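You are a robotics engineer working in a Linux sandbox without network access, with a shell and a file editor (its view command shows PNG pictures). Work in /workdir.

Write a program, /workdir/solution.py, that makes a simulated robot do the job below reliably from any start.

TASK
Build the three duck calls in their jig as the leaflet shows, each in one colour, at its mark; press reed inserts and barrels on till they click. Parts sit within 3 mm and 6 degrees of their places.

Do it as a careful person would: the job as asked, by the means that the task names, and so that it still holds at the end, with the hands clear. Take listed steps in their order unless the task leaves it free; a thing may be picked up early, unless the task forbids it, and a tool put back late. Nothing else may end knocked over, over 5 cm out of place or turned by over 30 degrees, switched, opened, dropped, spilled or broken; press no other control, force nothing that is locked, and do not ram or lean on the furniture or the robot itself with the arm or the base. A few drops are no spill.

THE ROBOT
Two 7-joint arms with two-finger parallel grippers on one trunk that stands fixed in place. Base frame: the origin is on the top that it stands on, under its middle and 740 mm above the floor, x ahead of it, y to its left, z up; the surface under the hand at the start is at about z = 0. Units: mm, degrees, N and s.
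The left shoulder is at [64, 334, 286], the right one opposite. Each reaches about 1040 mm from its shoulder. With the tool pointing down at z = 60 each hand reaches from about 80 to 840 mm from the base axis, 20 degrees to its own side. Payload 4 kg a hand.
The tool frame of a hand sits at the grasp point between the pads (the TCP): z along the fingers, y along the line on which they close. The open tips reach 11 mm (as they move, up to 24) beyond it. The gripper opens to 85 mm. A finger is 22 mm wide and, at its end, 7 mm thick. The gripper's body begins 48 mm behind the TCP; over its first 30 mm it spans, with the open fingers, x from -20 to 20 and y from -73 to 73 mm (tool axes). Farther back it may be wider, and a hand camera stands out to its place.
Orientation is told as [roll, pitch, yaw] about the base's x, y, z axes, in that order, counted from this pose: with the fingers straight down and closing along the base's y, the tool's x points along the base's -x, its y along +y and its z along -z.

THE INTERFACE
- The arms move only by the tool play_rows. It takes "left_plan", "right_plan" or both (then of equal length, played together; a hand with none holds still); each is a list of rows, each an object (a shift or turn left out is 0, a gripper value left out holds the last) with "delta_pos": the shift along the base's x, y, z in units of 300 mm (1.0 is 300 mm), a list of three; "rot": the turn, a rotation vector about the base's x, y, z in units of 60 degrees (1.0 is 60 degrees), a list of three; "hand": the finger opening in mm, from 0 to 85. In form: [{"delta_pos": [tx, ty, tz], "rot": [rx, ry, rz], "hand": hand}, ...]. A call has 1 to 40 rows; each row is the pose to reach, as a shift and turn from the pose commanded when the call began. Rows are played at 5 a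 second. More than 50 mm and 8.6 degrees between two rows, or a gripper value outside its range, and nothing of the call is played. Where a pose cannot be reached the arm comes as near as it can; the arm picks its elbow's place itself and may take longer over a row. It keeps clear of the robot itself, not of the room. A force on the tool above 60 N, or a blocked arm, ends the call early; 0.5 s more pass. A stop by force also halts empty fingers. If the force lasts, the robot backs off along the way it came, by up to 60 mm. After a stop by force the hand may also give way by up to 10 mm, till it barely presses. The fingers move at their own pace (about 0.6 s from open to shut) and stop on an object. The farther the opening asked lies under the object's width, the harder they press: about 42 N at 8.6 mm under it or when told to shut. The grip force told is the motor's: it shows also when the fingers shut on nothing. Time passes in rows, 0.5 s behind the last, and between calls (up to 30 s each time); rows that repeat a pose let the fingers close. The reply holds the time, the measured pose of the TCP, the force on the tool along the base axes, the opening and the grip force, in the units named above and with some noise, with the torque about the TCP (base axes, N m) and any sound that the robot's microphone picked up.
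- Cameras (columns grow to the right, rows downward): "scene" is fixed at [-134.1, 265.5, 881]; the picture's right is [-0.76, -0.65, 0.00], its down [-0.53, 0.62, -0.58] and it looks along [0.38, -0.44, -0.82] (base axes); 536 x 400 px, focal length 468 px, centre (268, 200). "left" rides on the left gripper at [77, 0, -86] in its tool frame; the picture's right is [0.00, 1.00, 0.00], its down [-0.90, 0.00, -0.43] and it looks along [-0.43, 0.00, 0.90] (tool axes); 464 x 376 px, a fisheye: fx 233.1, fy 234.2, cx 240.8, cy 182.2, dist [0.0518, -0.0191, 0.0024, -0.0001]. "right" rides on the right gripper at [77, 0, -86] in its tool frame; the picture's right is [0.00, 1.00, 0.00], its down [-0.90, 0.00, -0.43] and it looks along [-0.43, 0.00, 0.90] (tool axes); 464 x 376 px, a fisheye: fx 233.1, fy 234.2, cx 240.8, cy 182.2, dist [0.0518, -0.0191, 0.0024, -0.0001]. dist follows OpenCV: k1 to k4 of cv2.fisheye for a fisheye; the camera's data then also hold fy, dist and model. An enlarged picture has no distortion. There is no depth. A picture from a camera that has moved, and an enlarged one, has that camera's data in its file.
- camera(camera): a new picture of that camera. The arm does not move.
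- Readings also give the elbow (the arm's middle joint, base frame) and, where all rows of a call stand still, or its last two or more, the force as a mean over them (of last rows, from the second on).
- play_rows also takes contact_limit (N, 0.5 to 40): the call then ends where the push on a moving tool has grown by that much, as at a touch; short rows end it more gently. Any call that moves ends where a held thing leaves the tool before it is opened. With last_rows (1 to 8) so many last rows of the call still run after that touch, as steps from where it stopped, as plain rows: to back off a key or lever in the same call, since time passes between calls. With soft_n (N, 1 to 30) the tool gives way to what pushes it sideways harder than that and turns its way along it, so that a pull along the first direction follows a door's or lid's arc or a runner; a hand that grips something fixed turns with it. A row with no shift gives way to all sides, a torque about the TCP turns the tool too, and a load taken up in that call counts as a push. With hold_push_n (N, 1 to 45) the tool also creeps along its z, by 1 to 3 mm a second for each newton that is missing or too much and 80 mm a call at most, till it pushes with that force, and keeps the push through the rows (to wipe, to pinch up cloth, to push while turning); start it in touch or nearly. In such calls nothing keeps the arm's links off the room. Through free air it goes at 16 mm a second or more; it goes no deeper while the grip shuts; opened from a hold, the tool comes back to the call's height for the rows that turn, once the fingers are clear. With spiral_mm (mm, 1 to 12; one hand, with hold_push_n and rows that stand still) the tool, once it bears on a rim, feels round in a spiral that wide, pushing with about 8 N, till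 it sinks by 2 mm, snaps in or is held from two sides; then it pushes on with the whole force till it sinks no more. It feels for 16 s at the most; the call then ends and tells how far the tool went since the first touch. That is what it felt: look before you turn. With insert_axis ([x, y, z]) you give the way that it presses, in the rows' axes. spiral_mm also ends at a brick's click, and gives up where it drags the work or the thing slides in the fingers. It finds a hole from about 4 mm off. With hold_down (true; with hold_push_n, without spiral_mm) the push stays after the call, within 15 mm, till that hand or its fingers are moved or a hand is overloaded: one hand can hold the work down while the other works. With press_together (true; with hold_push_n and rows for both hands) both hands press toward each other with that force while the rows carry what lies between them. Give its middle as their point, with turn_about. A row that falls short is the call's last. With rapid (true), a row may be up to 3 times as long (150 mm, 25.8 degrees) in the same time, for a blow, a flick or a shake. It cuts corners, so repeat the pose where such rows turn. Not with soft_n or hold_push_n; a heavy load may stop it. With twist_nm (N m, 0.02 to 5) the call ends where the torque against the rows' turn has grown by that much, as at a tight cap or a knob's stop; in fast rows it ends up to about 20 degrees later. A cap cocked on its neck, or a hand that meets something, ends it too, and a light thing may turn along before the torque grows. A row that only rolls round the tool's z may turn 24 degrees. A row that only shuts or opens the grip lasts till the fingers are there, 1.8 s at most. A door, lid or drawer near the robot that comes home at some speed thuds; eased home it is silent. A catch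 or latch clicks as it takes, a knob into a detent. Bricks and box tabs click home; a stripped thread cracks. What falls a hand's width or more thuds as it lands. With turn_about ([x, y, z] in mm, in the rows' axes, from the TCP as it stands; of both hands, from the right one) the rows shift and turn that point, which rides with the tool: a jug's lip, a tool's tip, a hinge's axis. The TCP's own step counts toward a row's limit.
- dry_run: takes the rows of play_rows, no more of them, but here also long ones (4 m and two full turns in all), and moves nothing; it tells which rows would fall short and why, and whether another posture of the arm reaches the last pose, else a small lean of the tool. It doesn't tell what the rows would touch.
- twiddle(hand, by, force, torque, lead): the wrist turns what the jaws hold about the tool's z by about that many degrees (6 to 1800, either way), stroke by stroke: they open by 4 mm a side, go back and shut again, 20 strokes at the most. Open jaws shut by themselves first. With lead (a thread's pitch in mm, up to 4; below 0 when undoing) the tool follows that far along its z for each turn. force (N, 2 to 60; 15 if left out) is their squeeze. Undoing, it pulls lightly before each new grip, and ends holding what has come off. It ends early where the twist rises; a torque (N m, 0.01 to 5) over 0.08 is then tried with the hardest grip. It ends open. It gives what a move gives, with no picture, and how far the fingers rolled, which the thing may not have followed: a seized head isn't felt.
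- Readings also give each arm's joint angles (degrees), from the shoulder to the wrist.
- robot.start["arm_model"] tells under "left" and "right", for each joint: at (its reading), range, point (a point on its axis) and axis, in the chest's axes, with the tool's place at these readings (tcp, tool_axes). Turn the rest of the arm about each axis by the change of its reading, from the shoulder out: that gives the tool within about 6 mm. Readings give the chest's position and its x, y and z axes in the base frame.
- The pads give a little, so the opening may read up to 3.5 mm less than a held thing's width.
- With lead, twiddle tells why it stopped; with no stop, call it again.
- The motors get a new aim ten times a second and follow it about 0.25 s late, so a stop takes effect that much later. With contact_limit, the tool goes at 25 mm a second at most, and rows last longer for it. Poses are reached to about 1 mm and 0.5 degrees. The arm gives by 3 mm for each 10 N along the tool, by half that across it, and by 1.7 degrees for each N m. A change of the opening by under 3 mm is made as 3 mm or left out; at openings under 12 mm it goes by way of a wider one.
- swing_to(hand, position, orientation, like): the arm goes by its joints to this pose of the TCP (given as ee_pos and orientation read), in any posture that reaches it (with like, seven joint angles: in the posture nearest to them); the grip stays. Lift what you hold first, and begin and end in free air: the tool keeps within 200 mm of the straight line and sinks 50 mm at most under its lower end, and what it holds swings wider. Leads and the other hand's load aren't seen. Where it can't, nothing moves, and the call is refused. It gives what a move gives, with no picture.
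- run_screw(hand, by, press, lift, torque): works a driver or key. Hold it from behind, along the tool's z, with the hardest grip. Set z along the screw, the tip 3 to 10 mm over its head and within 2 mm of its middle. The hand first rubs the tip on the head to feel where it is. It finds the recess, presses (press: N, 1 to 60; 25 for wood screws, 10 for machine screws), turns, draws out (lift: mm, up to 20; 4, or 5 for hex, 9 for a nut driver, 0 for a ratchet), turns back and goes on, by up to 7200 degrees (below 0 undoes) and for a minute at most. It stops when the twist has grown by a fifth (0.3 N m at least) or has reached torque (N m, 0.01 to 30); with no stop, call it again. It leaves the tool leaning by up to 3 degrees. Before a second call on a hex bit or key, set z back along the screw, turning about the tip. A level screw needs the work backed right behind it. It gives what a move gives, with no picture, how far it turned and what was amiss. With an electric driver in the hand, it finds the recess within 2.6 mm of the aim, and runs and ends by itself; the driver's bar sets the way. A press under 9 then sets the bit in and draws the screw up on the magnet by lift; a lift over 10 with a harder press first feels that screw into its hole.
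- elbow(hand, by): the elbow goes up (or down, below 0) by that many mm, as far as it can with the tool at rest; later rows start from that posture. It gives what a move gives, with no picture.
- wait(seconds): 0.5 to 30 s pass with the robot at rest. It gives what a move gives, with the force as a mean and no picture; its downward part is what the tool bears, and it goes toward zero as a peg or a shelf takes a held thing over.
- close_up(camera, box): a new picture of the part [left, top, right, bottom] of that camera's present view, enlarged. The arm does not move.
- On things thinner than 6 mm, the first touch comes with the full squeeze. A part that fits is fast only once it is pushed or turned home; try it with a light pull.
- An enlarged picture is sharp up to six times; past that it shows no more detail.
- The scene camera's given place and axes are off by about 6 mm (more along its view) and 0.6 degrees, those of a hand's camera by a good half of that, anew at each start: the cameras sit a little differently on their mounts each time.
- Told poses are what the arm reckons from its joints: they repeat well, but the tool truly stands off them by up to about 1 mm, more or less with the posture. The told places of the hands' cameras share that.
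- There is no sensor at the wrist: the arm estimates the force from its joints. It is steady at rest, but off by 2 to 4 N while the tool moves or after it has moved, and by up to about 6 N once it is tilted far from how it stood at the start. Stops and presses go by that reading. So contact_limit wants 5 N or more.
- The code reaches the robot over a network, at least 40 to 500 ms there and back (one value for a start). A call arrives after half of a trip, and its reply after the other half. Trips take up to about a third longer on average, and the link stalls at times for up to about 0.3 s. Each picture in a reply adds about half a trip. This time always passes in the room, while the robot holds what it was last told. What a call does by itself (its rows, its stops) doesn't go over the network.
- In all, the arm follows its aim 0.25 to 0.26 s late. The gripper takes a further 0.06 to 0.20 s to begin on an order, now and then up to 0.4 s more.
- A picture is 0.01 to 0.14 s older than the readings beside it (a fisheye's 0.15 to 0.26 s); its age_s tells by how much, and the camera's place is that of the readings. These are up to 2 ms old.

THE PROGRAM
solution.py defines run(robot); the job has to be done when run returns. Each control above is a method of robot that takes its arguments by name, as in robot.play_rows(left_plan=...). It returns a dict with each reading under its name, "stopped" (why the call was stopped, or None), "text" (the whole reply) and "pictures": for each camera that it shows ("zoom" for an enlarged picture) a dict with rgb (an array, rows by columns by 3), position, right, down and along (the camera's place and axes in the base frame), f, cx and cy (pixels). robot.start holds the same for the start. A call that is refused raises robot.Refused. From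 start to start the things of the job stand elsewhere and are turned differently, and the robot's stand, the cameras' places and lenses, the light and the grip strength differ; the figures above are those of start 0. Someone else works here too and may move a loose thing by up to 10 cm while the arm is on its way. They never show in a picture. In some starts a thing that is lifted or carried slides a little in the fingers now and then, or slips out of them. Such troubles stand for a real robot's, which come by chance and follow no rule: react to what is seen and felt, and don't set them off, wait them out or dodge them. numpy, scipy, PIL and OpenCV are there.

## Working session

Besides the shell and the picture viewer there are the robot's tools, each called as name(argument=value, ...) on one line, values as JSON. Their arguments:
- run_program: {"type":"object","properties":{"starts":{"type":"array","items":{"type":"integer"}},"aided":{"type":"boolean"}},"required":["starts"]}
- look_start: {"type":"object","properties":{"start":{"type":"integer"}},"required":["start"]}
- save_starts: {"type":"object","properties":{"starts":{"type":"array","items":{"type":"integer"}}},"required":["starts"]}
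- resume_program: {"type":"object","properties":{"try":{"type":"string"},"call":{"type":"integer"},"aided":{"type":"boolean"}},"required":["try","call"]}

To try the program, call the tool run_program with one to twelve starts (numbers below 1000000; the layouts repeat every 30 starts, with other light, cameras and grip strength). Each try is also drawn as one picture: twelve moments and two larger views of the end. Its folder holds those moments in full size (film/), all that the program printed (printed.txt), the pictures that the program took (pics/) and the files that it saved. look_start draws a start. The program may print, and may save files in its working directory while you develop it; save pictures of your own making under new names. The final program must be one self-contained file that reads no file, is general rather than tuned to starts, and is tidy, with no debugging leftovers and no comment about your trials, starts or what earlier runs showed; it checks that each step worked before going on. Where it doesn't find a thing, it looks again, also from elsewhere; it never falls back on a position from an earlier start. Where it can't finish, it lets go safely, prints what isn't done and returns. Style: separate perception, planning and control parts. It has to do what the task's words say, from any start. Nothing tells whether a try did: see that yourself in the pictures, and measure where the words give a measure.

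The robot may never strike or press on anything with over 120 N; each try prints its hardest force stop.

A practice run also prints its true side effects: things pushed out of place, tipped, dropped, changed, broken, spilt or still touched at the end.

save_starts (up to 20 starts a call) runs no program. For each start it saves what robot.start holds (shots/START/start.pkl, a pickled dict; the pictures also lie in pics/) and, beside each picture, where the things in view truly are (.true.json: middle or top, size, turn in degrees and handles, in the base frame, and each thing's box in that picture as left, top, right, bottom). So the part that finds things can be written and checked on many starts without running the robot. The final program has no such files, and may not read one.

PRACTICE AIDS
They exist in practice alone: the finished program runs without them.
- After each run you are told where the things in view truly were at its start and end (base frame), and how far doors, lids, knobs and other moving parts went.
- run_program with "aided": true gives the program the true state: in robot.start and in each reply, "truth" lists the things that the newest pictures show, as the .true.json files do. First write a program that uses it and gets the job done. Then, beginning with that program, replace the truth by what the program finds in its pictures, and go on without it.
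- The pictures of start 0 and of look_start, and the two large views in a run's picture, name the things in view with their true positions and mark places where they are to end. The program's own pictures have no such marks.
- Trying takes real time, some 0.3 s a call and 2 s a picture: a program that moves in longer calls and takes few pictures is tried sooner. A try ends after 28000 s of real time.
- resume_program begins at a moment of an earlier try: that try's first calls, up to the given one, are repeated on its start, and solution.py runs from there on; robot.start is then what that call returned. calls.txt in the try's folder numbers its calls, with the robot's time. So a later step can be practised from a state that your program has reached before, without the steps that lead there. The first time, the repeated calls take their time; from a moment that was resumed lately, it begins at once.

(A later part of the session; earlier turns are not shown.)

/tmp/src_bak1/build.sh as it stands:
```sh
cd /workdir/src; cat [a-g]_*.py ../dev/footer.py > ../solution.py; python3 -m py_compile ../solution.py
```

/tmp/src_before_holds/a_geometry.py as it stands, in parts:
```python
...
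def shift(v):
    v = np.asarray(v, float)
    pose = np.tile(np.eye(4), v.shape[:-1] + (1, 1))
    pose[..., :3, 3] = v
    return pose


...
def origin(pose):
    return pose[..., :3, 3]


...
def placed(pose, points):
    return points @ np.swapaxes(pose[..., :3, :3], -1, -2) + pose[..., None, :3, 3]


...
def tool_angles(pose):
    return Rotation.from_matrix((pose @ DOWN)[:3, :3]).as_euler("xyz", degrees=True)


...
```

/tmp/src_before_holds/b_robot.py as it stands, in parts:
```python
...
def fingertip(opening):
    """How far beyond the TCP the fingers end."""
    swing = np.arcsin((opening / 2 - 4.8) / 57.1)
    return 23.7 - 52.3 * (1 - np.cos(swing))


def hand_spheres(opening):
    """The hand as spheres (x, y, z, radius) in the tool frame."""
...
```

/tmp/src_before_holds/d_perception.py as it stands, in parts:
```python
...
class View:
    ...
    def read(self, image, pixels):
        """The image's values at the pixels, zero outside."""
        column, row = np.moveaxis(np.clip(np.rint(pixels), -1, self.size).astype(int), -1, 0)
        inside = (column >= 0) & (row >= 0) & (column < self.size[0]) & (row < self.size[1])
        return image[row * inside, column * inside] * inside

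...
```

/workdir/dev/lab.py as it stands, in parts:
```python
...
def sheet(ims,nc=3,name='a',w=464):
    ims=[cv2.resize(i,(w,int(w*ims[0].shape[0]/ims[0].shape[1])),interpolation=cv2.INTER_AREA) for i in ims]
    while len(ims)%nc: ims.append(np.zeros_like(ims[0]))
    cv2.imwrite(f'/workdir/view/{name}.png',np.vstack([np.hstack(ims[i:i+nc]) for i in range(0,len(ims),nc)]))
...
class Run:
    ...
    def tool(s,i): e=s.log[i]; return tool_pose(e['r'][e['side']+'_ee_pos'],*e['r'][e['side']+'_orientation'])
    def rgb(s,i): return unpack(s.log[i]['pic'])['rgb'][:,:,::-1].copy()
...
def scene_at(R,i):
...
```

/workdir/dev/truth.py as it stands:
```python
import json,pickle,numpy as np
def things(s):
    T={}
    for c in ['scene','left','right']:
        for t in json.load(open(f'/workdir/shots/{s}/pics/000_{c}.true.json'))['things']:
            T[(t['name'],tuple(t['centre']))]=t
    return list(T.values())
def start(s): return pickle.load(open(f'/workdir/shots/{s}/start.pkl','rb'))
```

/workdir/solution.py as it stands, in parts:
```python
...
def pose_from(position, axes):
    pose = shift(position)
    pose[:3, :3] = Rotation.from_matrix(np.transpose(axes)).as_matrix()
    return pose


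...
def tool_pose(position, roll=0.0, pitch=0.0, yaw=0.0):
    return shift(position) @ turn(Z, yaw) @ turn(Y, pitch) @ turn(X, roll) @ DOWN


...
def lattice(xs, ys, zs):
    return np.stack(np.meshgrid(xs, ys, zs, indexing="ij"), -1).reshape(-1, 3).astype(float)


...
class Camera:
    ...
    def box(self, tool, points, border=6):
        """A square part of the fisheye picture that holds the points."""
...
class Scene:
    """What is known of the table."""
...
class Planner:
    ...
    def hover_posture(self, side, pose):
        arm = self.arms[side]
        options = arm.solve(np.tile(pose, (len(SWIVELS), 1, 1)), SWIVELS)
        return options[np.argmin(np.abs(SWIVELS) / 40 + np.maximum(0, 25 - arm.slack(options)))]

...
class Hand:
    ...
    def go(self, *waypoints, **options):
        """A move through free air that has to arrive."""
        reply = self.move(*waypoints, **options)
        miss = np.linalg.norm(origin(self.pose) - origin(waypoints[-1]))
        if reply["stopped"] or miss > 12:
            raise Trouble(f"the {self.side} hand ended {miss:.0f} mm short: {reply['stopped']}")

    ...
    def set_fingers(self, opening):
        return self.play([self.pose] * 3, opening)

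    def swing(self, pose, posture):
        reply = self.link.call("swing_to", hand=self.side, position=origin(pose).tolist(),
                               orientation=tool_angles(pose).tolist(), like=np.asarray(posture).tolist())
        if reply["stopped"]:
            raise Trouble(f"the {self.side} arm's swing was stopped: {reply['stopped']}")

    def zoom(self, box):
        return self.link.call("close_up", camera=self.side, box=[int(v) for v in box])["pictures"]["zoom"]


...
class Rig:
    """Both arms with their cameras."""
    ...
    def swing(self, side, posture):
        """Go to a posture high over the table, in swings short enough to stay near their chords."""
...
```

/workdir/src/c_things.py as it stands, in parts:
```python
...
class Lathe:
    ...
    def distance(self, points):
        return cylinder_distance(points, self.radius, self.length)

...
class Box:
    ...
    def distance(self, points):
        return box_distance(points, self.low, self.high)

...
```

```bash
cd /workdir; cat dev/lab.py; cat src/e_planning.py
```

```text
import sys,time,glob,pickle,json; sys.path.insert(0,'/workdir/dev')
from truth import *
exec(''.join(open(f).read() for f in sorted(glob.glob('/workdir/src/[a-g]_*.py'))))
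np.set_printoptions(precision=2,suppress=True,linewidth=170)
_s=open('/workdir/dev/plantest.py').read(); exec(_s[_s.index('def truthworld'):_s.index("if __name__")])
def truth_of(s):
    s%=30; return truthworld({(t['name'],tuple(t['centre'])):t for u in (s,s+30) if u<50 for t in things(u)}.values())
def unpack(p): p=dict(p); p['rgb']=cv2.imdecode(p['rgb'],1); return p
def rgb_of(v):
    a,b,l=(v.image+[*v.camera.table,np.log(150)]).transpose(2,0,1); g=l-.3*a+.1*b
    return (np.clip(np.exp(np.dstack([g-b,g,g+a]))-6,0,255)*v.filled[...,None]).astype(np.uint8)
def sheet(ims,nc=3,name='a',w=464):
    ims=[cv2.resize(i,(w,int(w*ims[0].shape[0]/ims[0].shape[1])),interpolation=cv2.INTER_AREA) for i in ims]
    while len(ims)%nc: ims.append(np.zeros_like(ims[0]))
    cv2.imwrite(f'/workdir/view/{name}.png',np.vstack([np.hstack(ims[i:i+nc]) for i in range(0,len(ims),nc)]))
def spheres_of(arms,r):
    C,R=rod_spheres([*MAST,*(rod for h in SIDES for rod in arms[h].rods(np.array(r[h+'_joint angles']))[:4])])
    for h in SIDES:
        S=hand_spheres(r[h+'_grip_width']); C=np.vstack([C,placed(tool_pose(r[h+'_ee_pos'],*r[h+'_orientation']),S[:,:3])]); R=np.r_[R,S[:,3]]
    return C,R
def load_survey(run):
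    st,out=pickle.load(open(run+'/survey.pkl','rb')); cams={h:Camera(h,st) for h in SIDES}; arms={h:ArmModel(h,st) for h in SIDES}
    for h in SIDES: cams[h].learn_table([unpack(p) for k,p,r in out if k==h])
    return [View(cams[out[i][0]],[unpack(p) for k,p,r in out[i:i+6]],spheres_of(arms,out[i][2])) for i in range(0,48,6)],cams
def draw(v,things,im=None,others=()):
    im=rgb_of(v) if im is None else im
    for t in things:
        for p in visible_edges(v,t,[o for o in others if o is not t]).pixels: cv2.circle(im,(p*16).astype(int),9,(255,0,255),-1,cv2.LINE_AA,4)
    return im
def note(*a): print(*[round(float(v), 2) if isinstance(v, (float, np.floating)) else v for v in a])
class Run:
    def __init__(s,d):
        s.start,s.log=pickle.load(open(glob.glob(f'/workdir/runs/{d}*')[0]+'/log.pkl','rb')); s.arms={h:ArmModel(h,s.start) for h in SIDES}; s.cams={h:Camera(h,s.start) for h in SIDES}
        for e in s.log:
            if 'table' in e: s.cams[e['side']].table=e['table']; s.cams[e['side']].correction=e['corr']
    def tags(s,tag): return [i for i,e in enumerate(s.log) if e['tag']==tag]
    def view(s,i,n=1): e=s.log[i]; return View(s.cams[e['side']],s.tool(i),[unpack(x['pic']) for x in s.log[i:i+n]],spheres_of(s.arms,e['r']))
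    def survey(s,first=0): return [s.view(i,6) for i in range(first,first+48,6)]
    def tool(s,i): e=s.log[i]; return tool_pose(e['r'][e['side']+'_ee_pos'],*e['r'][e['side']+'_orientation'])
    def rgb(s,i): return unpack(s.log[i]['pic'])['rgb'][:,:,::-1].copy()
    def things(s,i):
        sh={'leaflet':LEAFLET,'jig':JIG,'block':BLOCK,**{k.name:k.shape for k in KINDS}}; kk={k.name:k for k in KINDS}
        return [Thing(n,sh[n.split()[-1]],p,kk.get(n.split()[-1]),n.split()[0]) for n,p in s.log[i]['things']]
QUIET=[False]
def note(*a):
    if not QUIET[0]: print(*[round(float(v), 2) if isinstance(v, (float, np.floating)) else v for v in a])
def gray(m): return cv2.cvtColor(m,cv2.COLOR_GRAY2BGR)
def survey_run(d,first=0):
    R=Run(d)
    for h in SIDES:
        if R.cams[h].table is None: R.cams[h].learn_table([unpack(e['pic']) for e in R.log[:48] if e['side']==h])
    return R
def recal(R):
    out={}
    for i in R.tags('fingers'):
        side=R.log[i]['side']; idx=[k for k in R.tags('jig') if R.log[k]['side']==side][:4]
        if not idx or side in out: continue
        R.cams[side].correction=np.eye(4); jig=[t for t in R.things(idx[0]) if t.name=='jig'][0]
        out[side]=calibrate(R.cams[side],jig,[R.view(k) for k in idx],Thing('f',FINGER_FACES,R.tool(i)),R.view(i))
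    return out
def scene_at(R,i):
    e=R.log[i]; S=Scene(); S.sockets=e['sockets']
    for t in R.things(i):
        if t.name=='leaflet': S.leaflet=t; t.berth=8
        if t.name=='jig': S.jig=t
        if t.name=='reed block': S.block=t
    for p,(pose,pr) in zip(S.parts,e['parts']): p.pose,p.pressed=pose,pr
    S.calls={c:[S.parts[k] for k in v] for c,v in e['calls'].items()}
    return S
def groups(R,prefix):
    out=[]
    for i,e in enumerate(R.log):
        if e['tag'].startswith(prefix):
            if out and out[-1][-1]==i-1 and R.log[i-1]['tag']==e['tag'] and (not prefix.startswith('study') or len(out[-1])<4): out[-1].append(i)
            else: out.append([i])
    return out
def first_plan(J,k,c):
    return next(((p,*o) for p in J.candidates(k,c) for o in J.options(p,c,0,False) if o[0]),(None,)*3)


# ======================================================================================
# Planning
# ======================================================================================

HIGH = 350.0         # height at which an empty hand is clear of everything on the table
BACK_OFF = 65.0      # the straight stretch along the fingers, before and after a grasp
TIP_PAST_AXIS = 8.0  # how far the fingertips reach past the axis of a part
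PALM_ROOM = 55.0     # how far a part may reach from the grip towards the palm
MIN_SLACK = 7.0      # degrees to keep from a joint's limit
SWIVELS = np.array([0.0, -20, 20, -40, 40])  # of the elbow
SHUT = Hold(0, 0, 0)
ROLLS = ((8, 32), (2, 20), (-4, 10))  # how far behind a part's top the fingertips touch it, and their stroke


@dataclass
class Transfer:
    """How one hand takes a part to its goal."""
    side: str
    posture: np.ndarray  # at the entry, high above the part
    grip: np.ndarray     # the tool's pose in the part's frame
    route: np.ndarray    # tool poses from above the part to above its goal
    goal: np.ndarray     # the part's pose at the end
    hold: Hold
    cost: float


def grip_poses(part, hold, spin, lean):
    """The tool's poses in a part's frame: spun about the part's axis, and leaning from it about the closing line.

    Also tells for each whether the part's foot stays clear of the palm.
    """
    kind, cos, sin = part.kind, np.abs(np.cos(np.radians(lean))), np.abs(np.sin(np.radians(lean)))
    under_palm, from_foot = (PALM_ROOM - kind.shape.radius * sin) / np.maximum(cos, 1e-3), np.abs(lean) > 90
    height = np.maximum(hold.floor + TIP_PAST_AXIS * cos + PAD_HALF_WIDTH * sin, (kind.shape.length - under_palm) * ~from_foot)
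    grips = (shift(height[:, None] * Z) @ tool_pose(np.zeros(3), pitch=lean, yaw=spin)
             @ shift((TIP_PAST_AXIS - fingertip(hold.width)) * Z))
    # Where the table is in the way, the pads' lowest corners take the part, nearer to its foot.
    excess = np.maximum(TIP_PAST_AXIS * sin + PAD_HALF_WIDTH * cos + 1.5 - kind.lying[0], 0) * part.lying
    return shift(excess[:, None] * (part.pose[2, :3] - 2 * Z)) @ grips, ~from_foot | (height < under_palm)


def backed_off(pose, distance=BACK_OFF):
    return pose @ shift(-distance * Z)


def legs(poses, counts):
    """Straight paths through stacks of poses; the first pose is left out."""
    return np.stack([blend(a, b, t) for a, b, n in zip(poses, poses[1:], counts) for t in np.arange(1, n + 1) / n], 1)


def routes(first, last, spin, pivot, curved, steps=12):
    """Paths from first to last that turn the tool by spin, straight or in an arc about pivot."""
    a, b = origin(first) - pivot, origin(last) - pivot
    sweep = np.where(curved, wrap(heading(b) - heading(a)), 0.0)
    b = (turn(Z, -sweep)[:, :3, :3] @ b[..., None])[..., 0]
    tilt = rotvec_between(first, turn(Z, -spin) @ last)
    return np.stack([moved_to(turn(Z, t * spin) @ twist(t * tilt) @ first,
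                              pivot + (turn(Z, t * sweep)[:, :3, :3] @ (a + t * (b - a))[..., None])[..., 0])
                     for t in np.linspace(0, 1, steps + 1)], 1)


class Planner:
    """Chooses hands, grips, postures and routes that keep clear of everything known."""

    def __init__(self, arms, scene):
        self.arms, self.scene = arms, scene
        self.random = np.random.default_rng(0)
        self.parked = {side: self.hover_posture(side, tool_pose((190, 620 * arm.outward, 380), yaw=-60 * arm.outward))
                       for side, arm in arms.items()}

    def hover_posture(self, side, pose):
        arm = self.arms[side]
        options = arm.solve(np.tile(pose, (len(SWIVELS), 1, 1)), SWIVELS)
        return options[np.argmin(np.abs(SWIVELS) / 40 + np.maximum(0, 25 - arm.slack(options)))]

    def room(self, centres, radii, rods, ignore=()):
        """The least gap between spheres and the things and rods, for each set of spheres."""
        gap = np.full(centres.shape[:-1], np.inf)
        low = centres[..., 2] - radii < 330
        for thing in self.scene.things:
            if thing not in ignore:
                gap[low] = np.minimum(gap[low], thing.distance(centres[low]))
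        for start, end, radius in rods:
            gap = np.minimum(gap, rod_distance(centres, start, end, radius + 8))
        return (gap - radii).min(-1)

    def other_arm(self, side):
        other = SIDES[1 - SIDES.index(side)]
        return self.arms[other].rods(self.parked[other])

    def hand_room(self, side, poses, opening, ignore=()):
        hand = hand_spheres(opening)
        centres, radii = placed(poses, hand[:, :3]), hand[:, 3]
        rods = [*MAST, *self.other_arm(side), *self.arms[side].rods(self.parked[side])[:2]]
        table = (centres[..., 2] - radii)[..., radii > 5].min(-1) - 4
        return np.minimum(self.room(centres, radii, rods, ignore), table)

    def link_room(self, side, q):
        centres, radii = self.arms[side].link_spheres(q)
        return self.room(centres, radii, [*MAST, *self.other_arm(side)])

    def swing_room(self, side, q, start=None):
        """The least room of the arm on its swing to each posture, from a start or from where it is parked."""
        start = self.parked[side] if start is None else start
        way = start + np.linspace(0, 1, 12)[1:-1, None] * (q[..., None, :] - start)
        poses = self.arms[side].pose(way)
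        poses = at_height(poses, np.maximum(origin(poses)[..., 2], HIGH))
        return np.minimum(self.hand_room(side, poses, 85), self.link_room(side, way)).min(-1)

    def strain(self, side, q, path):
        """A cost for postures along paths: infinite where the arm can't follow."""
        arm = self.arms[side]
        slack = arm.slack(q).min(1)
        miss = np.linalg.norm(origin(arm.pose(q)) - origin(path), axis=-1).max(1)
        cost = np.maximum(0, 25 - slack) / 6 + np.maximum(0, 45 - q[..., 3].min(1)) / 10
        return np.where((slack > MIN_SLACK) & (miss < 3) & (q[..., 3].min(1) > 20), cost, np.inf)

    @staticmethod
    def crowding(room):
        return np.where(room > 0, np.maximum(0, 16 - room) / 4, np.inf)

    def viewpoint(self, side, place, lean, yaw):
        """A cost, a high posture and the poses under it from which to see a place; or None."""
        arm = self.arms[side]
        outward = unit((place - arm.shoulder) * (1, 1, 0))
        aim = shift(place) @ twist(lean * np.cross(Z, outward)) @ tool_pose(np.zeros(3), yaw=yaw)
        high, low = (backed_off(aim, (z - place[2]) / np.cos(np.radians(lean))) @ shift(x * X)
                     for z, x in ((HIGH, 35), (max(190, place[2] + 110), 10)))
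        path, q = legs([high[None], low[None]], [5]), self.hover_posture(side, high)
        cost = (self.strain(side, arm.track(q[None], path), path)[0]
                + abs(q[2]) / 60 + abs(np.sin(np.radians(yaw))) + abs(lean) / 10)
        if np.isinf(cost) or min(self.hand_room(side, high, 85), self.link_room(side, q), self.swing_room(side, q)) < 0:
            return None
        return (cost, q, [high, low]) if self.hand_room(side, path, 85).min() > 10 else (cost + 2, q, [high])

    def viewpoints(self, side, place):
        """A cost and two ways to see a place, from opposite sides if possible. The hand leans only where it has to."""
        found = []
        for leans in ((0,), (30, -30)):
            found += [(yaw, *way) for lean in leans for yaw in np.arange(0, 360, 20.0)
                      if (way := self.viewpoint(side, place, lean, yaw))]
            if len(found) > 3:
                break
        pairs = [(a[1] + b[1] - abs(wrap(a[0] - b[0])) / 30, [a[2:], b[2:]]) for a, b in itertools.combinations(found, 2)]
        return min(pairs, key=lambda pair: pair[0], default=(np.inf, [way[2:] for way in found]))

    @staticmethod
    def attitudes(part, awkward):
        """The spins and leans of the grips worth trying, and how little each is liked; awkward ones are a last resort."""
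        level = heading(part.pose[2, :3])
        if part.upright:
            spins = (0, 180) if part.kind.keyed and not awkward else level + np.arange(0, 360, 30)
            spin, lean = np.reshape(np.meshgrid(spins, np.arange(-60, 61, 15) if awkward else np.arange(-30, 31, 15)), (2, -1))
            return spin, lean, np.maximum(lean / 5, -lean / 8)
        if part.upside_down:
            spin, lean = np.reshape(np.meshgrid(np.arange(0, 360, 30), (-145, -130, -115, 115, 130, 145)), (2, -1))
            return spin, lean, np.abs(np.abs(lean) - 135) / 10
        leans = (45, 60, 75, 90, 110, 130, 145) if awkward else (35, 45, 55, 65)
        lean, flipped = np.reshape(np.meshgrid(leans, (0, 1)), (2, -1))
        camera_under = np.where(flipped, lean < 90, lean > 90)
        costs = np.abs(lean - (80 if awkward else 45)) / 10 + 3 * camera_under
        return level + 180 * (1 - flipped), lean * (2 * flipped - 1), costs

    def stacked_with(self, part, *poses):
        """A part, and the others on the axes of the poses: the fingers work closely around these."""
        return [part, *(thing for thing in self.scene.things if thing.kind and thing.upright and any(
            np.hypot(*origin(thing.pose - pose)[:2]) < 8 for pose in poses))]

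    def approaches(self, side, part, grips, costs, opening):
        """For each way to reach the part: the grip's index, the postures at entry and grasp, and a cost."""
        arm, grasps = self.arms[side], part.pose @ grips
        above = backed_off(grasps)
        path = legs([grasps, grasps, above, arm.raised(above, HIGH)], (1, 4, 6))
        costs = costs + self.crowding(self.hand_room(side, path, opening, self.stacked_with(part, part.pose)).min(1))
        index = np.repeat(np.flatnonzero(np.isfinite(costs)), len(SWIVELS))
        if not len(index):
            return index, None, None, None
        swivel = np.resize(SWIVELS, len(index))
        q = arm.track(arm.solve(grasps[index], swivel), path[index])
        costs = (costs[index] + np.abs(swivel) / 50 + self.strain(side, q, path[index])
                 + self.crowding(self.link_room(side, q).min(1)))
        best = np.argsort(costs)[:min(40, np.isfinite(costs).sum())]
        best = best[self.swing_room(side, q[best, -1]) > 0]
        return index[best], q[best, -1], q[best, 0], costs[best]

    def transfer(self, part, goals, awkward=False, variety=0.0, hold=None):
        """The best way to bring a part to one of the goals, or None. With variety, less liked ways get their turn."""
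        hold = hold or part.kind.holds[0]
        hold = replace(hold, opening=hold.width + 8) if awkward else hold
        spin, lean, costs = self.attitudes(part, awkward)
        grips, fitting = grip_poses(part, hold, spin, lean)
        costs = np.where(fitting, costs, np.inf)
        found = [self.transfer_by(side, part, goals, hold, grips, costs + self.random.uniform(0, variety, len(costs)))
                 for side in SIDES]
        return min(filter(None, found), key=lambda plan: plan.cost, default=None)

    def resting_places(self, part):
        """Poses in which to put a part down on the freest spots within easy reach: as it is, or on its side if upside down."""
        spots = lattice(np.arange(240, 481, 30), np.arange(-480, 481, 30), (20,))
        spots = spots[np.all([np.hypot(*(spots - arm.shoulder).T[:2]) > 270 for arm in self.arms.values()], axis=0)]
        room = np.min([thing.distance(spots) for thing in self.scene.around(part)], axis=0)
        merit = np.minimum(room, 130) - 0.05 * np.linalg.norm(spots - part.middle, axis=1)
        spots = spots[best_apart(part.shape, shift(spots), merit * (room > 55), 4, 90)] * (1, 1, 0)
        spins = turn(Z, np.arange(0, 360, 30.0))
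        stance = stances(part.kind, True)[0] @ spins if part.upside_down else shift(-part.middle * (1, 1, 0)) @ settled(part)
        return (shift(spots)[:, None, None] @ spins[:, None] @ stance).reshape(-1, 4, 4)

    def supposing(self, part, pose, plan):
        """The result of some planning, if a part were at another pose."""
        actual, part.pose = part.pose, pose
        result, part.pose = plan(), actual
        return result

    def detour(self, part, goals, variety=0.0):
        """A way to put a part down somewhere from where it can be brought to the goals, or None."""
        places, found = self.resting_places(part), []
        ways = [(False, None), *((True, hold) for hold in part.kind.holds[:1 if part.upright else None])]
        while len(places) and len(found) < 4:
            plan = next(filter(None, (self.transfer(part, places, awkward, variety, hold) for awkward, hold in ways)), None)
            if plan is None:
                break
            onward = self.supposing(part, plan.goal, lambda: self.transfer(part, goals))
            if onward:
                found.append((-plan.cost - 2 * onward.cost, plan))
            alike = ((np.linalg.norm(origin(places - plan.goal), axis=1) < 85)
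                     & (angle_between(axis_of(places), axis_of(plan.goal)) < 50))
            places = places[~alike]
        return best_of(found)[1]

    def stroke(self, part, way, distance):
        """The best way to move a lying part under the shut fingertips, or None: it is dragged lengthwise or rolled sideways."""
        rolling = abs(way @ axis_of(part.pose)) < 0.5 and not part.kind.keyed
        strokes, yaws = (ROLLS, (0, 180)) if rolling else (((0, distance), (-3, distance - 3)), (0, 90, 180, 270))
        leans = (0, -20, 20, -35, 35, -48, 48, -58, 58)
        behind, length, yaw, lean = np.array([(*stroke, yaw, lean) for stroke in strokes for yaw in yaws for lean in leans]).T
        tips = part.middle + (part.shape.radius + 6 * np.abs(np.sin(np.radians(lean))))[:, None] * Z - behind[:, None] * way
        touches = shift(tips) @ tool_pose(np.zeros(3), roll=lean, yaw=heading(way) + yaw) @ shift(-fingertip(0) * Z)
        ends = shift(length[:, None] * way) @ touches
        path = legs([touches, ends, backed_off(ends)], (8, 2))
        found = []
        for side in SIDES:
            costs = self.crowding(self.hand_room(side, path, 0, [part]).min(1)) + np.abs(lean) / 10 - length / 5
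            index, entries, starts, costs = self.approaches(side, part, inverse(part.pose) @ touches, costs, 0)
            if len(index):
                q = self.arms[side].track(starts, path[index])
                costs = costs + self.strain(side, q, path[index]) + self.crowding(self.link_room(side, q).min(1))
                best, i = costs.argmin(), index[costs.argmin()]
                goal = shift(length[i] / (2 if rolling else 1) * way) @ part.pose
                found.append(Transfer(side, entries[best], inverse(part.pose) @ touches[i],
                                      np.array([touches[i], ends[i]]), goal, SHUT, costs[best]))
        return min((plan for plan in found if np.isfinite(plan.cost)), key=lambda plan: plan.cost, default=None)

    def way_out(self, part, goals):
        """A stroke that moves a lying part towards the nearest place where it can be taken, or else has more room; or None."""
        def gap(points):
            return min(thing.distance(points).min() for thing in self.scene.around(part))

        along = unit(axis_of(part.pose) * (1, 1, 0))
        roomier = [(gap(part.middle[None]) + 5, None)]
        for distance, way in itertools.product((20, 40, 65, 100), (np.cross(Z, along), np.cross(along, Z), along, -along)):
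            poses = shift(np.linspace(10, distance, 10)[:, None] * way) @ part.pose
            if gap(placed(poses, part.shape.core)) > 1 and (plan := self.stroke(part, way, distance)):
                if self.supposing(part, poses[-1], lambda: self.transfer(part, goals) or self.detour(part, goals)):
                    return plan
                roomier.append((gap(part.at(poses[-1]).middle[None]), plan))
        return best_of(roomier)[1]

    def transfer_by(self, side, part, goals, hold, grips, costs):
        near = self.stacked_with(part, part.pose, goals[0])
        arm, kind = self.arms[side], part.kind
        index, entries, starts, costs = self.approaches(side, part, grips, costs, hold.opening)
        if not len(index):
            return None
        places = goals[None] @ grips[index][:, None]
        level = np.abs(places[..., 2, 1]) < 0.2
        leaving = np.stack([places, backed_off(places, BACK_OFF / 2), backed_off(places), shift(40 * Z) @ places], 2)
        costs = np.where(level, costs[:, None], np.inf)
        costs[level] += self.crowding(self.hand_room(side, leaving[level], hold.opening, near).min(1))
        tallest = max((placed(thing.pose, thing.shape.hull)[:, 2].max()
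                       for thing in self.scene.around(part) if thing.kind), default=0)
        low = max(tallest, kind.entry) + 30
        best = None
        for curved, foot, surcharge in ((False, low, 0), (True, low, 0.3), (True, 300, 2)):
            pick, goal = np.nonzero(costs + surcharge < (best.cost if best else np.inf))
            grasps, ends = part.pose @ grips[index[pick]], places[pick, goal]
            spin = wrap(heading(ends[:, :3, 1]) - heading(grasps[:, :3, 1]))
            both = np.r_[np.arange(len(spin)), np.flatnonzero(np.abs(spin) > 90)]
            spin = np.r_[spin, (spin - 360 * np.sign(spin))[both[len(spin):]]]
            cost = costs[pick, goal][both] + surcharge + np.abs(spin) / 240
            keep = np.argsort(cost)[:300]
            if not len(keep):
                continue
            spin, cost, (pick, goal, grasps, ends) = spin[keep], cost[keep], (v[both[keep]] for v in (pick, goal, grasps, ends))
            height = foot + origin(ends)[:, 2] - origin(goals[goal])[:, 2]
            route = routes(at_height(grasps, height), at_height(ends, height), spin, arm.shoulder * (1, 1, 0), curved)
            away = backed_off(ends)
            path = np.concatenate([legs([grasps, route[:, 0]], [5]), route[:, 1:],
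                                   legs([route[:, -1], ends, away, arm.raised(away, HIGH)], (4, 2, 4))], 1)
            q = arm.track(starts[pick], path)
            cost = cost + self.strain(side, q, path)
            for i in np.argsort(cost)[:min(40, np.isfinite(cost).sum())]:
                if best and cost[i] >= best.cost:
                    break
                grip = grips[index[pick[i]]]
                load = placed(route[i] @ inverse(grip), np.linspace(0, kind.shape.length, 5)[:, None] * Z)
                room = min(self.hand_room(side, path[i], hold.opening, near).min(), self.link_room(side, q[i]).min(),
                           self.room(load, np.full(5, kind.shape.radius), MAST, near).min())
                total = cost[i] + float(self.crowding(room)) / 2
                if total < (best.cost if best else np.inf):
                    best = Transfer(side, entries[pick[i]], grip, route[i], goals[goal[i]], hold, total)
        return best
```

```bash
cd /workdir; sed -n '/^class Box/,$p' src/c_things.py; grep -n "pic .* pick" runs/050_start151/notes.txt | tail -6; grep -n -B8 "stopped short" runs/048_start143/notes.txt runs/042_start108/notes.txt | grep "pic .* pick"
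```

```text
class Box:
    def __init__(self, low, high):
        self.low, self.high = np.array(low, float), np.array(high, float)
        self.corners = lattice(*zip(low, high))
        self.hull = lattice(*np.linspace(low, high, 8).T)
        self.middle = (self.low + self.high) / 2

    def distance(self, points):
        return box_distance(points, self.low, self.high)

    def depth(self, points):
        return np.minimum(points - self.low, self.high - points).min(-1)


class Slab(Box):
    """A box with points of its colour, groups of points around it, and the lines on its top."""

    def __init__(self, low, high, core, around, lines=()):
        super().__init__(low, high)
        self.core, self.around, self.lines = core, np.array(around, float), list(lines)
        self.middle = core.mean(0)

    def edges(self, eye):
        """The lines on its top, and the top's borders where they stand against the table."""
        borders = [(p, t) for p, t in rectangle(self.low, self.high, self.high[2], 6) if np.cross(t[0], Z) @ (eye - p[0]) < 0]
        return joined(self.lines + borders)

    def surround(self, poses, _eye):
        return placed(poses, self.around.reshape(-1, 3)).reshape(len(poses), *self.around.shape)


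class Jig(Slab):
    """A board with three sockets, each behind its colour mark."""
    SOCKET_RADIUS, SOCKET_FLOOR = 16.4, 8.0
    QUARTERS = lattice((-8,), (-110, -38, 38, 110), (35,))

    def __init__(self):
        super().__init__((-49.6, -134.6, 0), (33.6, 134.6, 22),
                         core=lattice((-42, -20, 5, 26), (-127, -55, -30, 30, 55, 127), (22,)),
                         around=frame_around((-66, -150), (50, 150), 11),
                         lines=[line for y in SOCKETS for line in (circle((0, y, 22), self.SOCKET_RADIUS, 48),
                                                                   *rectangle((-44, y - 17), (-28, y + 17), 22, 3))])

    def depth(self, points):
        aside = np.hypot(points[..., 0], np.abs(points[..., 1, None] - SOCKETS).min(-1))
        return np.minimum(super().depth(points), np.maximum(aside - self.SOCKET_RADIUS, self.SOCKET_FLOOR - points[..., 2]))


class Leaflet(Box):
    """The standing leaflet, in the frame of its leaning front page, with four stretches of its border.

    It is taken to fill the wedge between that page and its foot.
    """
    STANCE = turn(Y, 27.5)
    TOP, HEEL = np.array([0, 0, 299.0]), np.array([172, 0, 89.0])

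    def __init__(self):
        super().__init__((0, -210, 0), (self.HEEL[0], 210, self.TOP[2]))
        self.back = unit(np.cross(self.HEEL - self.TOP, Y))
        self.hull = np.vstack([lattice((0,), np.linspace(-210, 210, 8), (0,)) + t * end
                               for end in (self.TOP, self.HEEL) for t in np.linspace(0, 1, 8)])
        self.page = lattice((0,), np.linspace(-200, 200, 9), (10, 80, 150, 220, 285))
        half = np.linspace(0, 190, 6)
        self.inside = np.array([stretch for side in (-1, 1) for stretch in (
            lattice((0,), side * half, (7,)), lattice((0,), (side * 203,), np.linspace(7, 150, 6)))])
        self.outside = np.array([stretch for side in (-1, 1) for stretch in (
            lattice((-8,), side * half, (-4,)), lattice((-14, 0), (side * 222,), (0, 15, 30)))])

    def distance(self, points):
        return np.maximum(super().distance(points), (points - self.TOP) @ self.back)

    def depth(self, points):
        return -self.distance(points)

    def edges(self, _eye):
        return joined([segment((0, -210, 1), (0, 210, 1), 60), *(segment((0, y, 0), (0, y, 299), 30) for y in (-210, 210))])


class FingerFaces(Box):
    """The faces of the shut fingers that the hand's camera sees, in the tool frame."""

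    def __init__(self):
        super().__init__((10, -5.7, -13), (11, 5.7, 21))

    def edges(self, _eye):
        return joined([line for side in (-1, 1) for line in (
            *(segment((11, y * side, -13), (11, y * side, 21), 24) for y in (0.77, 5.7)),
            *(segment((11, 1.2 * side, z), (11, 5.4 * side, z), 24) for z in (-13, 21)))])


def frame_around(low, high, z):
    return [segment(p[0], p[-1], 6)[0] for p, _ in rectangle(low, high, z, 50)]


@dataclass(frozen=True)
class Hold:
    """A place to take a part."""
    floor: float    # the pads stay at least this far from its foot
    width: float
    opening: float  # of the fingers on the way to it and away from it


@dataclass(frozen=True)
class Kind:
    """One sort of part. Heights are those of its foot, the end that points down in the call."""
    name: str
    shape: Lathe
    holds: tuple         # the first is for putting it on, the others only for getting it out of a tight spot
    entry: float         # height at which it first meets the jig or the call
    home: float          # height at which it ends
    lying: tuple         # on its side: the height of its middle, and its axis' angle from upright
    ledges: tuple = ()   # heights at which it can come to rest on the way down
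    tight: float = 0.0   # the last stretch of its way, where it has to be pressed till it clicks
    keyed: bool = False  # it has to face one way

    @property
    def clicks(self):
        return self.tight > 0


BELL = Kind("bell", Lathe(
    outline=[(15.6, 0), (15.8, 2), (15.8, 16), (13.9, 22), (12.6, 28), (13, 34), (15, 40), (16, 47), (16, 48), (13, 48),
             (13, 55), (9.8, 55), (9.8, 72), (8.7, 74)],
    rims=[(15.6, 0), (16, 48), (13, 55), (8.7, 74), (7, 74)],
    cores=[(12, 5), (9, 18), (9, 32), (12, 44), (6.5, 58), (6, 69)]),
    holds=(Hold(58.4, 19.4, 40), Hold(0, 31.4, 45)), entry=22, home=8, lying=(15.9, 90), ledges=(8, 22))
BAND = Kind("band", Lathe(
    outline=[(15.8, 0), (15.8, 14)], rims=[(15.8, 0), (15.8, 14), (14.2, 14)], cores=[(15, 3), (15, 7), (15, 11)]),
    holds=(Hold(2.4, 31.4, 45),), entry=82, home=56, lying=(15.8, 90), ledges=(56, 63, 82))
INSERT = Kind("insert", ReedInsert(), holds=(Hold(24.5, 15.5, 26), Hold(12, 14.2, 24), Hold(54, 14.2, 24)),
              entry=82, home=60, lying=(7.6, 93), ledges=(82,), tight=11, keyed=True)
BARREL = Kind("barrel", Lathe(
    outline=[(12.7, 0), (13.5, 0.7), (13.4, 7.5), (16, 7.5), (16.5, 14), (16.7, 20), (16.8, 26), (16.7, 32), (16.3, 38),
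             (15.9, 44), (15.1, 50), (14.4, 56), (13.8, 62), (13.4, 67), (13.9, 71), (15.4, 75), (15.9, 79),
             (15.4, 82), (14.3, 85)],
    rims=[(10.7, 0), (12.7, 0), (16, 7.5), (11, 85), (14.3, 85)],
    cores=[(10, 4), (13, 14), (13, 28), (12, 44), (10, 62), (12, 80)]),
    holds=(Hold(17, 33.3, 46), Hold(2, 33, 46), Hold(64, 31.5, 46)), entry=131, home=62.5, lying=(16.3, 92),
    ledges=(82, 88, 102, 130), tight=15)
KINDS = (BELL, BAND, INSERT, BARREL)

# The jig, with its sockets and colour marks, and the block that holds the inserts, each in its own frame.
SOCKETS = (85.0, 0.0, -85.0)
MARK = Box((-44, -17, 21), (-28, 17, 22))
MARKS = np.array([lattice((-40, -32), (y - 12, y, y + 12), (22,)) for y in SOCKETS])
JIG = Jig()
SLOTS = (-48.0, 0.0, 48.0)
SLOT_FLOOR = 4.0
COLLAR = np.vstack([circle(19 * Z, 4, 8)[0], circle(24 * Z, 5.5, 8)[0]])  # of an insert, just above its slot
BLOCK = Slab((-22.5, -75, 0), (22.5, 75, 20),
             core=lattice((-17, 0, 17), (-70, -24, 24, 70), (20,)), around=frame_around((-28, -80), (28, 80), 20))
FINGER_FACES = FingerFaces()
LEAFLET = Leaflet()


@dataclass(eq=False)
class Thing:
    name: str
    shape: object
    pose: np.ndarray
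    kind: Kind = None
    colour: str = None
    berth: float = 0.0     # room to keep around it
    pressed: bool = False  # it has clicked, or has been pressed as hard as it may be

    def at(self, pose):
        return replace(self, pose=pose)

    @property
    def upright(self):
        return axis_of(self.pose)[2] > 0.7

    @property
    def upside_down(self):
        return axis_of(self.pose)[2] < -0.7

    @property
    def lying(self):
        return not (self.upright or self.upside_down)

    @property
    def middle(self):
        return placed(self.pose, self.shape.middle[None])[0]

    def distance(self, points):
        return self.shape.distance(local(self.pose, points)) - self.berth

    def depth(self, points):
        return self.shape.depth(local(self.pose, points))
235:pic 137 pick t 1169.7
251:pic 140 pick t 1245.0
268:pic 193 pick t 1455.2
285:pic 246 pick t 1667.3
312:pic 355 pick t 2045.6
326:pic 360 pick t 2134.4
runs/048_start143/notes.txt-218-pic 128 pick t 889.5
runs/048_start143/notes.txt-237-pic 181 pick t 1061.4
runs/042_start108/notes.txt-220-pic 135 pick t 1014.5
```

```bash
cd /workdir; cat > dev/t60.py <<'EOF'
exec(open('/workdir/dev/lab.py').read())
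ims=[]
for run,i,name,off in (('050_start151',140,'white barrel',(.8,-.8,6.6)),('050_start151',193,'white barrel',(.2,-.8,6.6)),('048_start143',128,'green barrel',(2,-1,5.5)),('042_start108',135,'orange barrel',(-.9,-1.3,5))):
    R=Run(run); S=scene_at(R,i); T=R.tool(i); e=R.log[i]; part=[p for p in S.parts if p.name==name][0]
    G=T@shift(65*Z); H=shift(np.array(off))@G
    op=e['r'][e['side']+'_grip_width']
    print(run,i,e['side'],'opening',op,'grasp',origin(G),tool_angles(G),'q',e['r'][e['side']+'_joint angles'],'part',part.middle)
    sp=hand_spheres(op); C=placed(H,sp[:,:3])
    print('  lowest',(C[:,2]-sp[:,3]).min(), 'tip', fingertip(op))
    for t in S.things:
        d=t.distance(C)-sp[:,3]; k=d.argmin()
        if d[k]<25: print('  ',t.name,round(d[k],1),sp[k],C[k])
    ims.append(R.rgb(i))
sheet(ims,4,'a',380)
EOF
python3 dev/t60.py
```

```text
050_start151 140 left opening 40.8 grasp [ 372.92 -116.54   31.45] [ 0.1 -2.2 77.7] q [54.6, 44.9, -2.2, 79.7, 3.6, 57.0, 44.1] part [ 367.15 -144.77   16.3 ]
  lowest 16.040401428131847 tip 21.710291587228483
   jig 3.7 [ 7.   23.9  17.71  4.  ] [ 348.99 -118.41   20.12]
   orange bell 9.7 [  0.    40.63 -47.45  14.5 ] [ 333.72 -110.48   85.53]
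   brass band 14.2 [  0.    40.63 -47.45  14.5 ] [ 333.72 -110.48   85.53]
   orange insert 10.6 [  0.    49.86 -68.61  15.  ] [ 324.56 -109.32  106.69]
   orange barrel 1.8 [  0.    49.86 -68.61  15.  ] [ 324.56 -109.32  106.69]
   green barrel 19.2 [  77.    0. -103.   22.] [ 356.66 -196.42  138.02]
   white barrel 2.9 [ 7.   23.9  17.71  4.  ] [ 348.99 -118.41   20.12]
050_start151 193 left opening 41.2 grasp [ 373.41 -115.11   31.94] [   0.1    2.  -102.6] q [56.0, 44.5, 0.4, 80.4, 1.4, 56.5, -133.9] part [ 367.24 -144.53   16.3 ]
  lowest 16.606241724067416 tip 21.657903788792144
   jig 3.5 [ -7.   -24.1   17.66   4.  ] [ 348.72 -116.88   20.61]
   orange bell 8.2 [  0.   -40.74 -47.53  14.5 ] [ 333.4  -108.62   85.97]
   brass band 13.1 [  0.   -40.74 -47.53  14.5 ] [ 333.4  -108.62   85.97]
   orange insert 8.8 [  0.   -49.88 -68.71  15.  ] [ 324.28 -107.34  107.12]
   orange barrel -0.0 [  0.   -49.88 -68.71  15.  ] [ 324.28 -107.34  107.12]
   green barrel 15.2 [ -42.    0. -107.   24.] [ 363.45 -160.48  144.01]
   white barrel 3.5 [  7.   -24.1   17.66   4.  ] [ 351.78 -103.23   21.09]
048_start143 128 right opening 41.2 grasp [423.31 125.9   30.64] [ -0.1  17.  -63.8] q [40.8, 45.1, -0.1, 82.9, -21.7, 49.7, 89.2] part [427.45 117.79  16.3 ]
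  lowest 13.167147463728988 tip 21.657903788792144
   jig 2.7 [  7.   -24.1   17.66   4.  ] [398.43 124.88  21.34]
   green bell 7.5 [  0.   -40.74 -47.53  14.5 ] [394.97  94.46  81.66]
   brass band 10.5 [  0.   -40.74 -47.53  14.5 ] [394.97  94.46  81.66]
   green insert 8.4 [  0.   -49.88 -68.71  15.  ] [389.54  84.88 101.93]
   orange barrel 11.1 [  77.    0. -103.   22.] [406.25 164.03 157.15]
   green barrel 2.1 [ -7.   -24.1   17.66   4.  ] [404.34 112.86  17.25]
042_start108 135 left opening 42.0 grasp [ 351.18 -233.29   30.67] [  0.2  17.1 177.1] q [71.8, 49.6, -0.1, 73.1, 20.2, 52.6, -80.7] part [ 341.74 -232.96   16.3 ]
  lowest 12.758830333968579 tip 21.550956669102867
   jig 4.9 [  0.   -28.     4.55   6.5 ] [ 353.06 -206.71   31.23]
   white bell 16.2 [  0.   -40.97 -47.68  14.5 ] [ 338.4  -192.8    81.11]
   brass band 18.3 [  0.   -40.97 -47.68  14.5 ] [ 338.4  -192.8    81.11]
   white insert 18.6 [  0.   -49.94 -68.92  15.  ] [ 332.63 -183.45  101.38]
   orange barrel 2.4 [ -7.   -24.5   17.55   4.  ] [ 350.01 -210.11   16.76]
   green barrel 9.3 [ 7.   24.5  17.55  4.  ] [ 360.84 -259.72   21.04]
```

View /workdir/view/a.png

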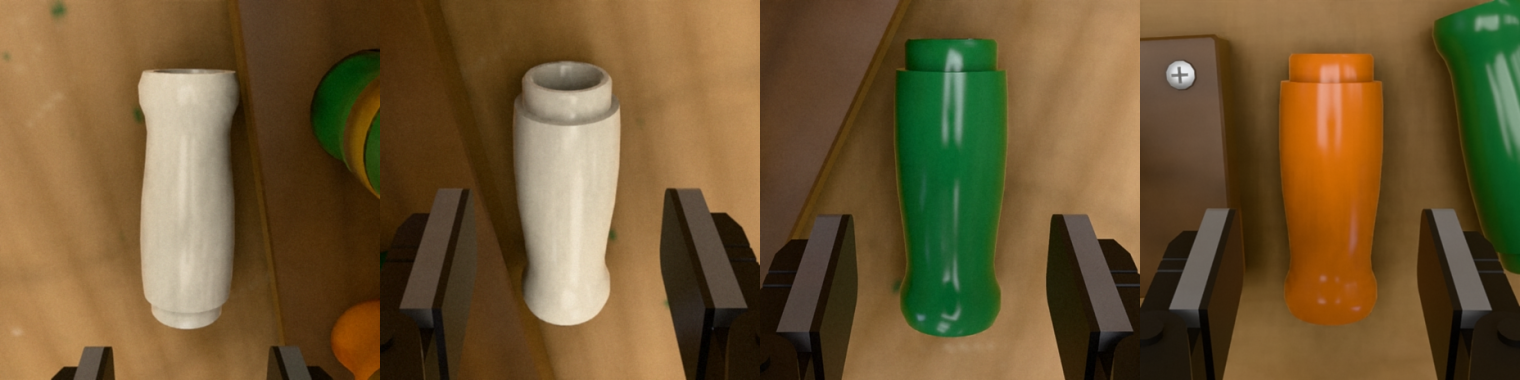

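```bash
cd /workdir; cat src/build.sh; sed -n 1,80p src/d_perception.py
```

```text
cd /workdir/src; cat [a-g]_*.py ../dev/footer.py > ../solution.py; echo "$1" >> ../solution.py; python3 -m py_compile ../solution.py; python3 -m pyflakes ../solution.py 2>/dev/null | head


# ======================================================================================
# Perception
# ======================================================================================

SURE = 0.9     # score of a fit that shows a part beyond doubt
LIKELY = 0.65  # score that is enough where the part is expected


def log_colour(rgb):
    """Redness, yellowness and brightness, as logarithms."""
    red, green, blue = np.log(rgb + 6.0).transpose(2, 0, 1)
    return np.dstack([red - green, green - blue, 0.3 * red + 0.6 * green + 0.1 * blue])


def over(value, threshold, softness):
    return np.clip(0.5 + (value - threshold) / (2 * softness), 0, 1)


def tint_map(image, tint):
    """How well each pixel of a levelled image matches a tint, from 0 to 1."""
    red, yellow, bright = image.transpose(2, 0, 1)
    if tint == "green":
        return over(0.4 * np.minimum(yellow, 0.3) - red, 0.29, 0.08)
    if tint == "orange":
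        return over(red - 0.12 * np.minimum(yellow, 1.2), 0.13, 0.06)
    if tint == "white":
        return over(-red, 0.11, 0.04) * over(red, -0.34, 0.06) * over(-yellow, 0.14, 0.06) * over(bright, -1.4, 0.2)
    if tint == "brass":
        return over(yellow, 0.36, 0.2) * over(red, -0.12, 0.06) * over(-red, -0.26, 0.06)
    if tint == "reed":
        return over(red, -0.3, 0.05) * over(-red, -0.06, 0.05) * over(-yellow, -0.12, 0.08)
    if tint == "cork":
        return over(red, -0.02, 0.06) * over(yellow, 0.1, 0.08)
    if tint == "pale":
        return over(-red, 0.05, 0.03) * over(red, -0.16, 0.03) * over(yellow, -0.18, 0.05) * over(bright, 0.0, 0.08)
    if tint == "dark":
        return over(-bright, 0.28, 0.15) * over(red, -0.14, 0.08)
    return np.maximum.reduce([tint_map(image, colour) for colour in COLOURS])


class Camera:
    """A hand's camera: where it sits, and how the table looks to it."""

    def __init__(self, side, start):
        self.lens = start["pictures"][side]
        tool = tool_pose(start[f"{side}_ee_pos"], *start[f"{side}_orientation"])
        self.mount = inverse(tool) @ pose_from(self.lens["position"], [self.lens[k] for k in ("right", "down", "along")])
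        self.correction = np.eye(4)
        self.table = None

    def box(self, tool, points, border=6):
        """A square part of the fisheye picture that holds the points."""
        x, y, z = local(tool @ self.mount @ self.correction, points).T
        r = np.hypot(x, y) + 1e-9
        angle = np.arctan2(r, z)
        angle = angle * np.polyval([*self.lens["dist"][::-1], 1], angle ** 2)
        pixels = np.c_[self.lens["cx"] + self.lens["f"] * angle * x / r, self.lens["cy"] + self.lens["fy"] * angle * y / r]
        size = np.array(self.lens["rgb"].shape[1::-1])
        half = np.clip(np.ptp(pixels, axis=0).max() / 2 + border, 40, 150)
        centre = np.clip((pixels.min(0) + pixels.max(0)) / 2, half, size - half)
        return np.r_[centre - half, centre + half]

    def learn_table(self, pictures):
        """The commonest hue in pictures from high up is the table's."""
        hues = np.vstack([log_colour(cv2.resize(p["rgb"], (58, 58), interpolation=cv2.INTER_AREA).astype(np.float32))
                          .reshape(-1, 3)[:, :2] for p in pictures])
        counts, *bins = np.histogram2d(*hues.T, bins=(np.arange(0.1, 0.8, 0.02), np.arange(0.1, 1.2, 0.03)))
        peak = np.unravel_index(cv2.GaussianBlur(counts, (0, 0), 1.5).argmax(), counts.shape)
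        hue = np.array([edges[i] for edges, i in zip(bins, peak)])
        for _ in range(3):
            hue = np.median(hues[(np.abs(hues - hue) < (0.08, 0.14)).all(1)], axis=0)
        self.table = hue

    def levelled(self, picture):
        """The picture in log colours relative to the table, whatever its exposure."""
        image = log_colour(cv2.GaussianBlur(picture["rgb"].astype(np.float32), (0, 0), 0.8))
        image[..., :2] -= self.table
        table = (np.abs(image[..., :2]) < (0.06, 0.12)).all(-1)
```

```bash
cd /workdir; cat > /tmp/extra.py <<'EOF'
def run(robot):
    rig = Rig(robot, Scene()); L, R = rig.hands['left'], rig.hands['right']
    TL = tool_pose((330, 0, 330), yaw=90)
    L.swing(TL, rig.planner.hover_posture('left', TL))
    TR = pose_from((330, -100, 240), [(0, 0, 1), (1, 0, 0), (0, 1, 0)])
    T0 = shift((0, -120, 60)) @ TR
    R.swing(T0, rig.planner.hover_posture('right', T0)); R.go(TR, rest=2)
    out = []
    for op in (41, 26):
        L.set_fingers(op); L.set_fingers(op)
        for pts in (lattice((-1, 1), (-45, 45), (-25, 30)), lattice((-1, 1), (-70, 70), (-95, 30))):
            p = R.zoom(rig.cameras['right'].box(R.pose, placed(L.pose, pts))); out.append((L.pose, L.opening, R.pose, dict(p)))
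    pickle.dump((dict(robot.start), out), open('side.pkl', 'wb'))
EOF
sh src/build.sh "$(cat /tmp/extra.py)"; tail -3 solution.py
```

```text
        for pts in (lattice((-1, 1), (-45, 45), (-25, 30)), lattice((-1, 1), (-70, 70), (-95, 30))):
            p = R.zoom(rig.cameras['right'].box(R.pose, placed(L.pose, pts))); out.append((L.pose, L.opening, R.pose, dict(p)))
    pickle.dump((dict(robot.start), out), open('side.pkl', 'wb'))
```

run_program(starts=[0], aided=true)

```text
start 0: the program ran to its end; ended at 25 s after 11 calls; force stops 0; side effects: none; picture: runs/051_start0/film.png
truly, at the start (base frame, mm): orange call bell middle [394.0, 133.0, 37.0], turned -175.0 degrees; brass band middle [351.0, -440.0, 7.0], turned 71.0 degrees; green call bell middle [289.0, -55.0, 37.0], turned -111.0 degrees; brass band middle [407.0, -283.0, 7.0], turned 12.0 degrees; white call bell middle [252.0, 248.0, 37.0], turned 63.0 degrees; brass band middle [174.0, -183.0, 7.0], turned -117.0 degrees; orange reed insert middle [462.0, 67.0, 39.0], turned -95.0 degrees; orange call barrel middle [182.0, -281.0, 16.0], turned -69.0 degrees; green reed insert middle [466.0, 115.0, 39.0], turned -95.0 degrees; green call barrel middle [216.0, -407.0, 16.0], turned -87.0 degrees; white reed insert middle [470.0, 163.0, 39.0], turned -95.0 degrees; white call barrel middle [158.0, -46.0, 16.0], turned 30.0 degrees; reed block middle [466.0, 115.0, 10.0], turned -95.0 degrees; duck call set leaflet middle [617.0, -88.0, 133.0], turned -88.0 degrees
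truly, at the end (base frame, mm): orange call bell middle [394.0, 133.0, 37.0], turned -175.0 degrees; brass band middle [351.0, -440.0, 7.0], turned 71.0 degrees; green call bell middle [289.0, -55.0, 37.0], turned -111.0 degrees; brass band middle [407.0, -283.0, 7.0], turned 12.0 degrees; white call bell middle [252.0, 248.0, 37.0], turned 63.0 degrees; brass band middle [174.0, -183.0, 7.0], turned -117.0 degrees; orange reed insert middle [462.0, 67.0, 39.0], turned -95.0 degrees; orange call barrel middle [182.0, -281.0, 16.0], turned -69.0 degrees; green reed insert middle [466.0, 115.0, 39.0], turned -95.0 degrees; green call barrel middle [216.0, -407.0, 16.0], turned -87.0 degrees; white reed insert middle [470.0, 163.0, 39.0], turned -95.0 degrees; white call barrel middle [158.0, -46.0, 16.0], turned 30.0 degrees; duck call set leaflet middle [617.0, -88.0, 133.0], turned -88.0 degrees; reed block middle [466.0, 115.0, 10.0], turned -95.0 degrees
solution.py:2357: UserWarning: Gimbal lock detected. Setting third angle to zero since it is not possible to uniquely determine all angles.
  R.swing(T0, rig.planner.hover_posture('right', T0)); R.go(TR, rest=2)
```

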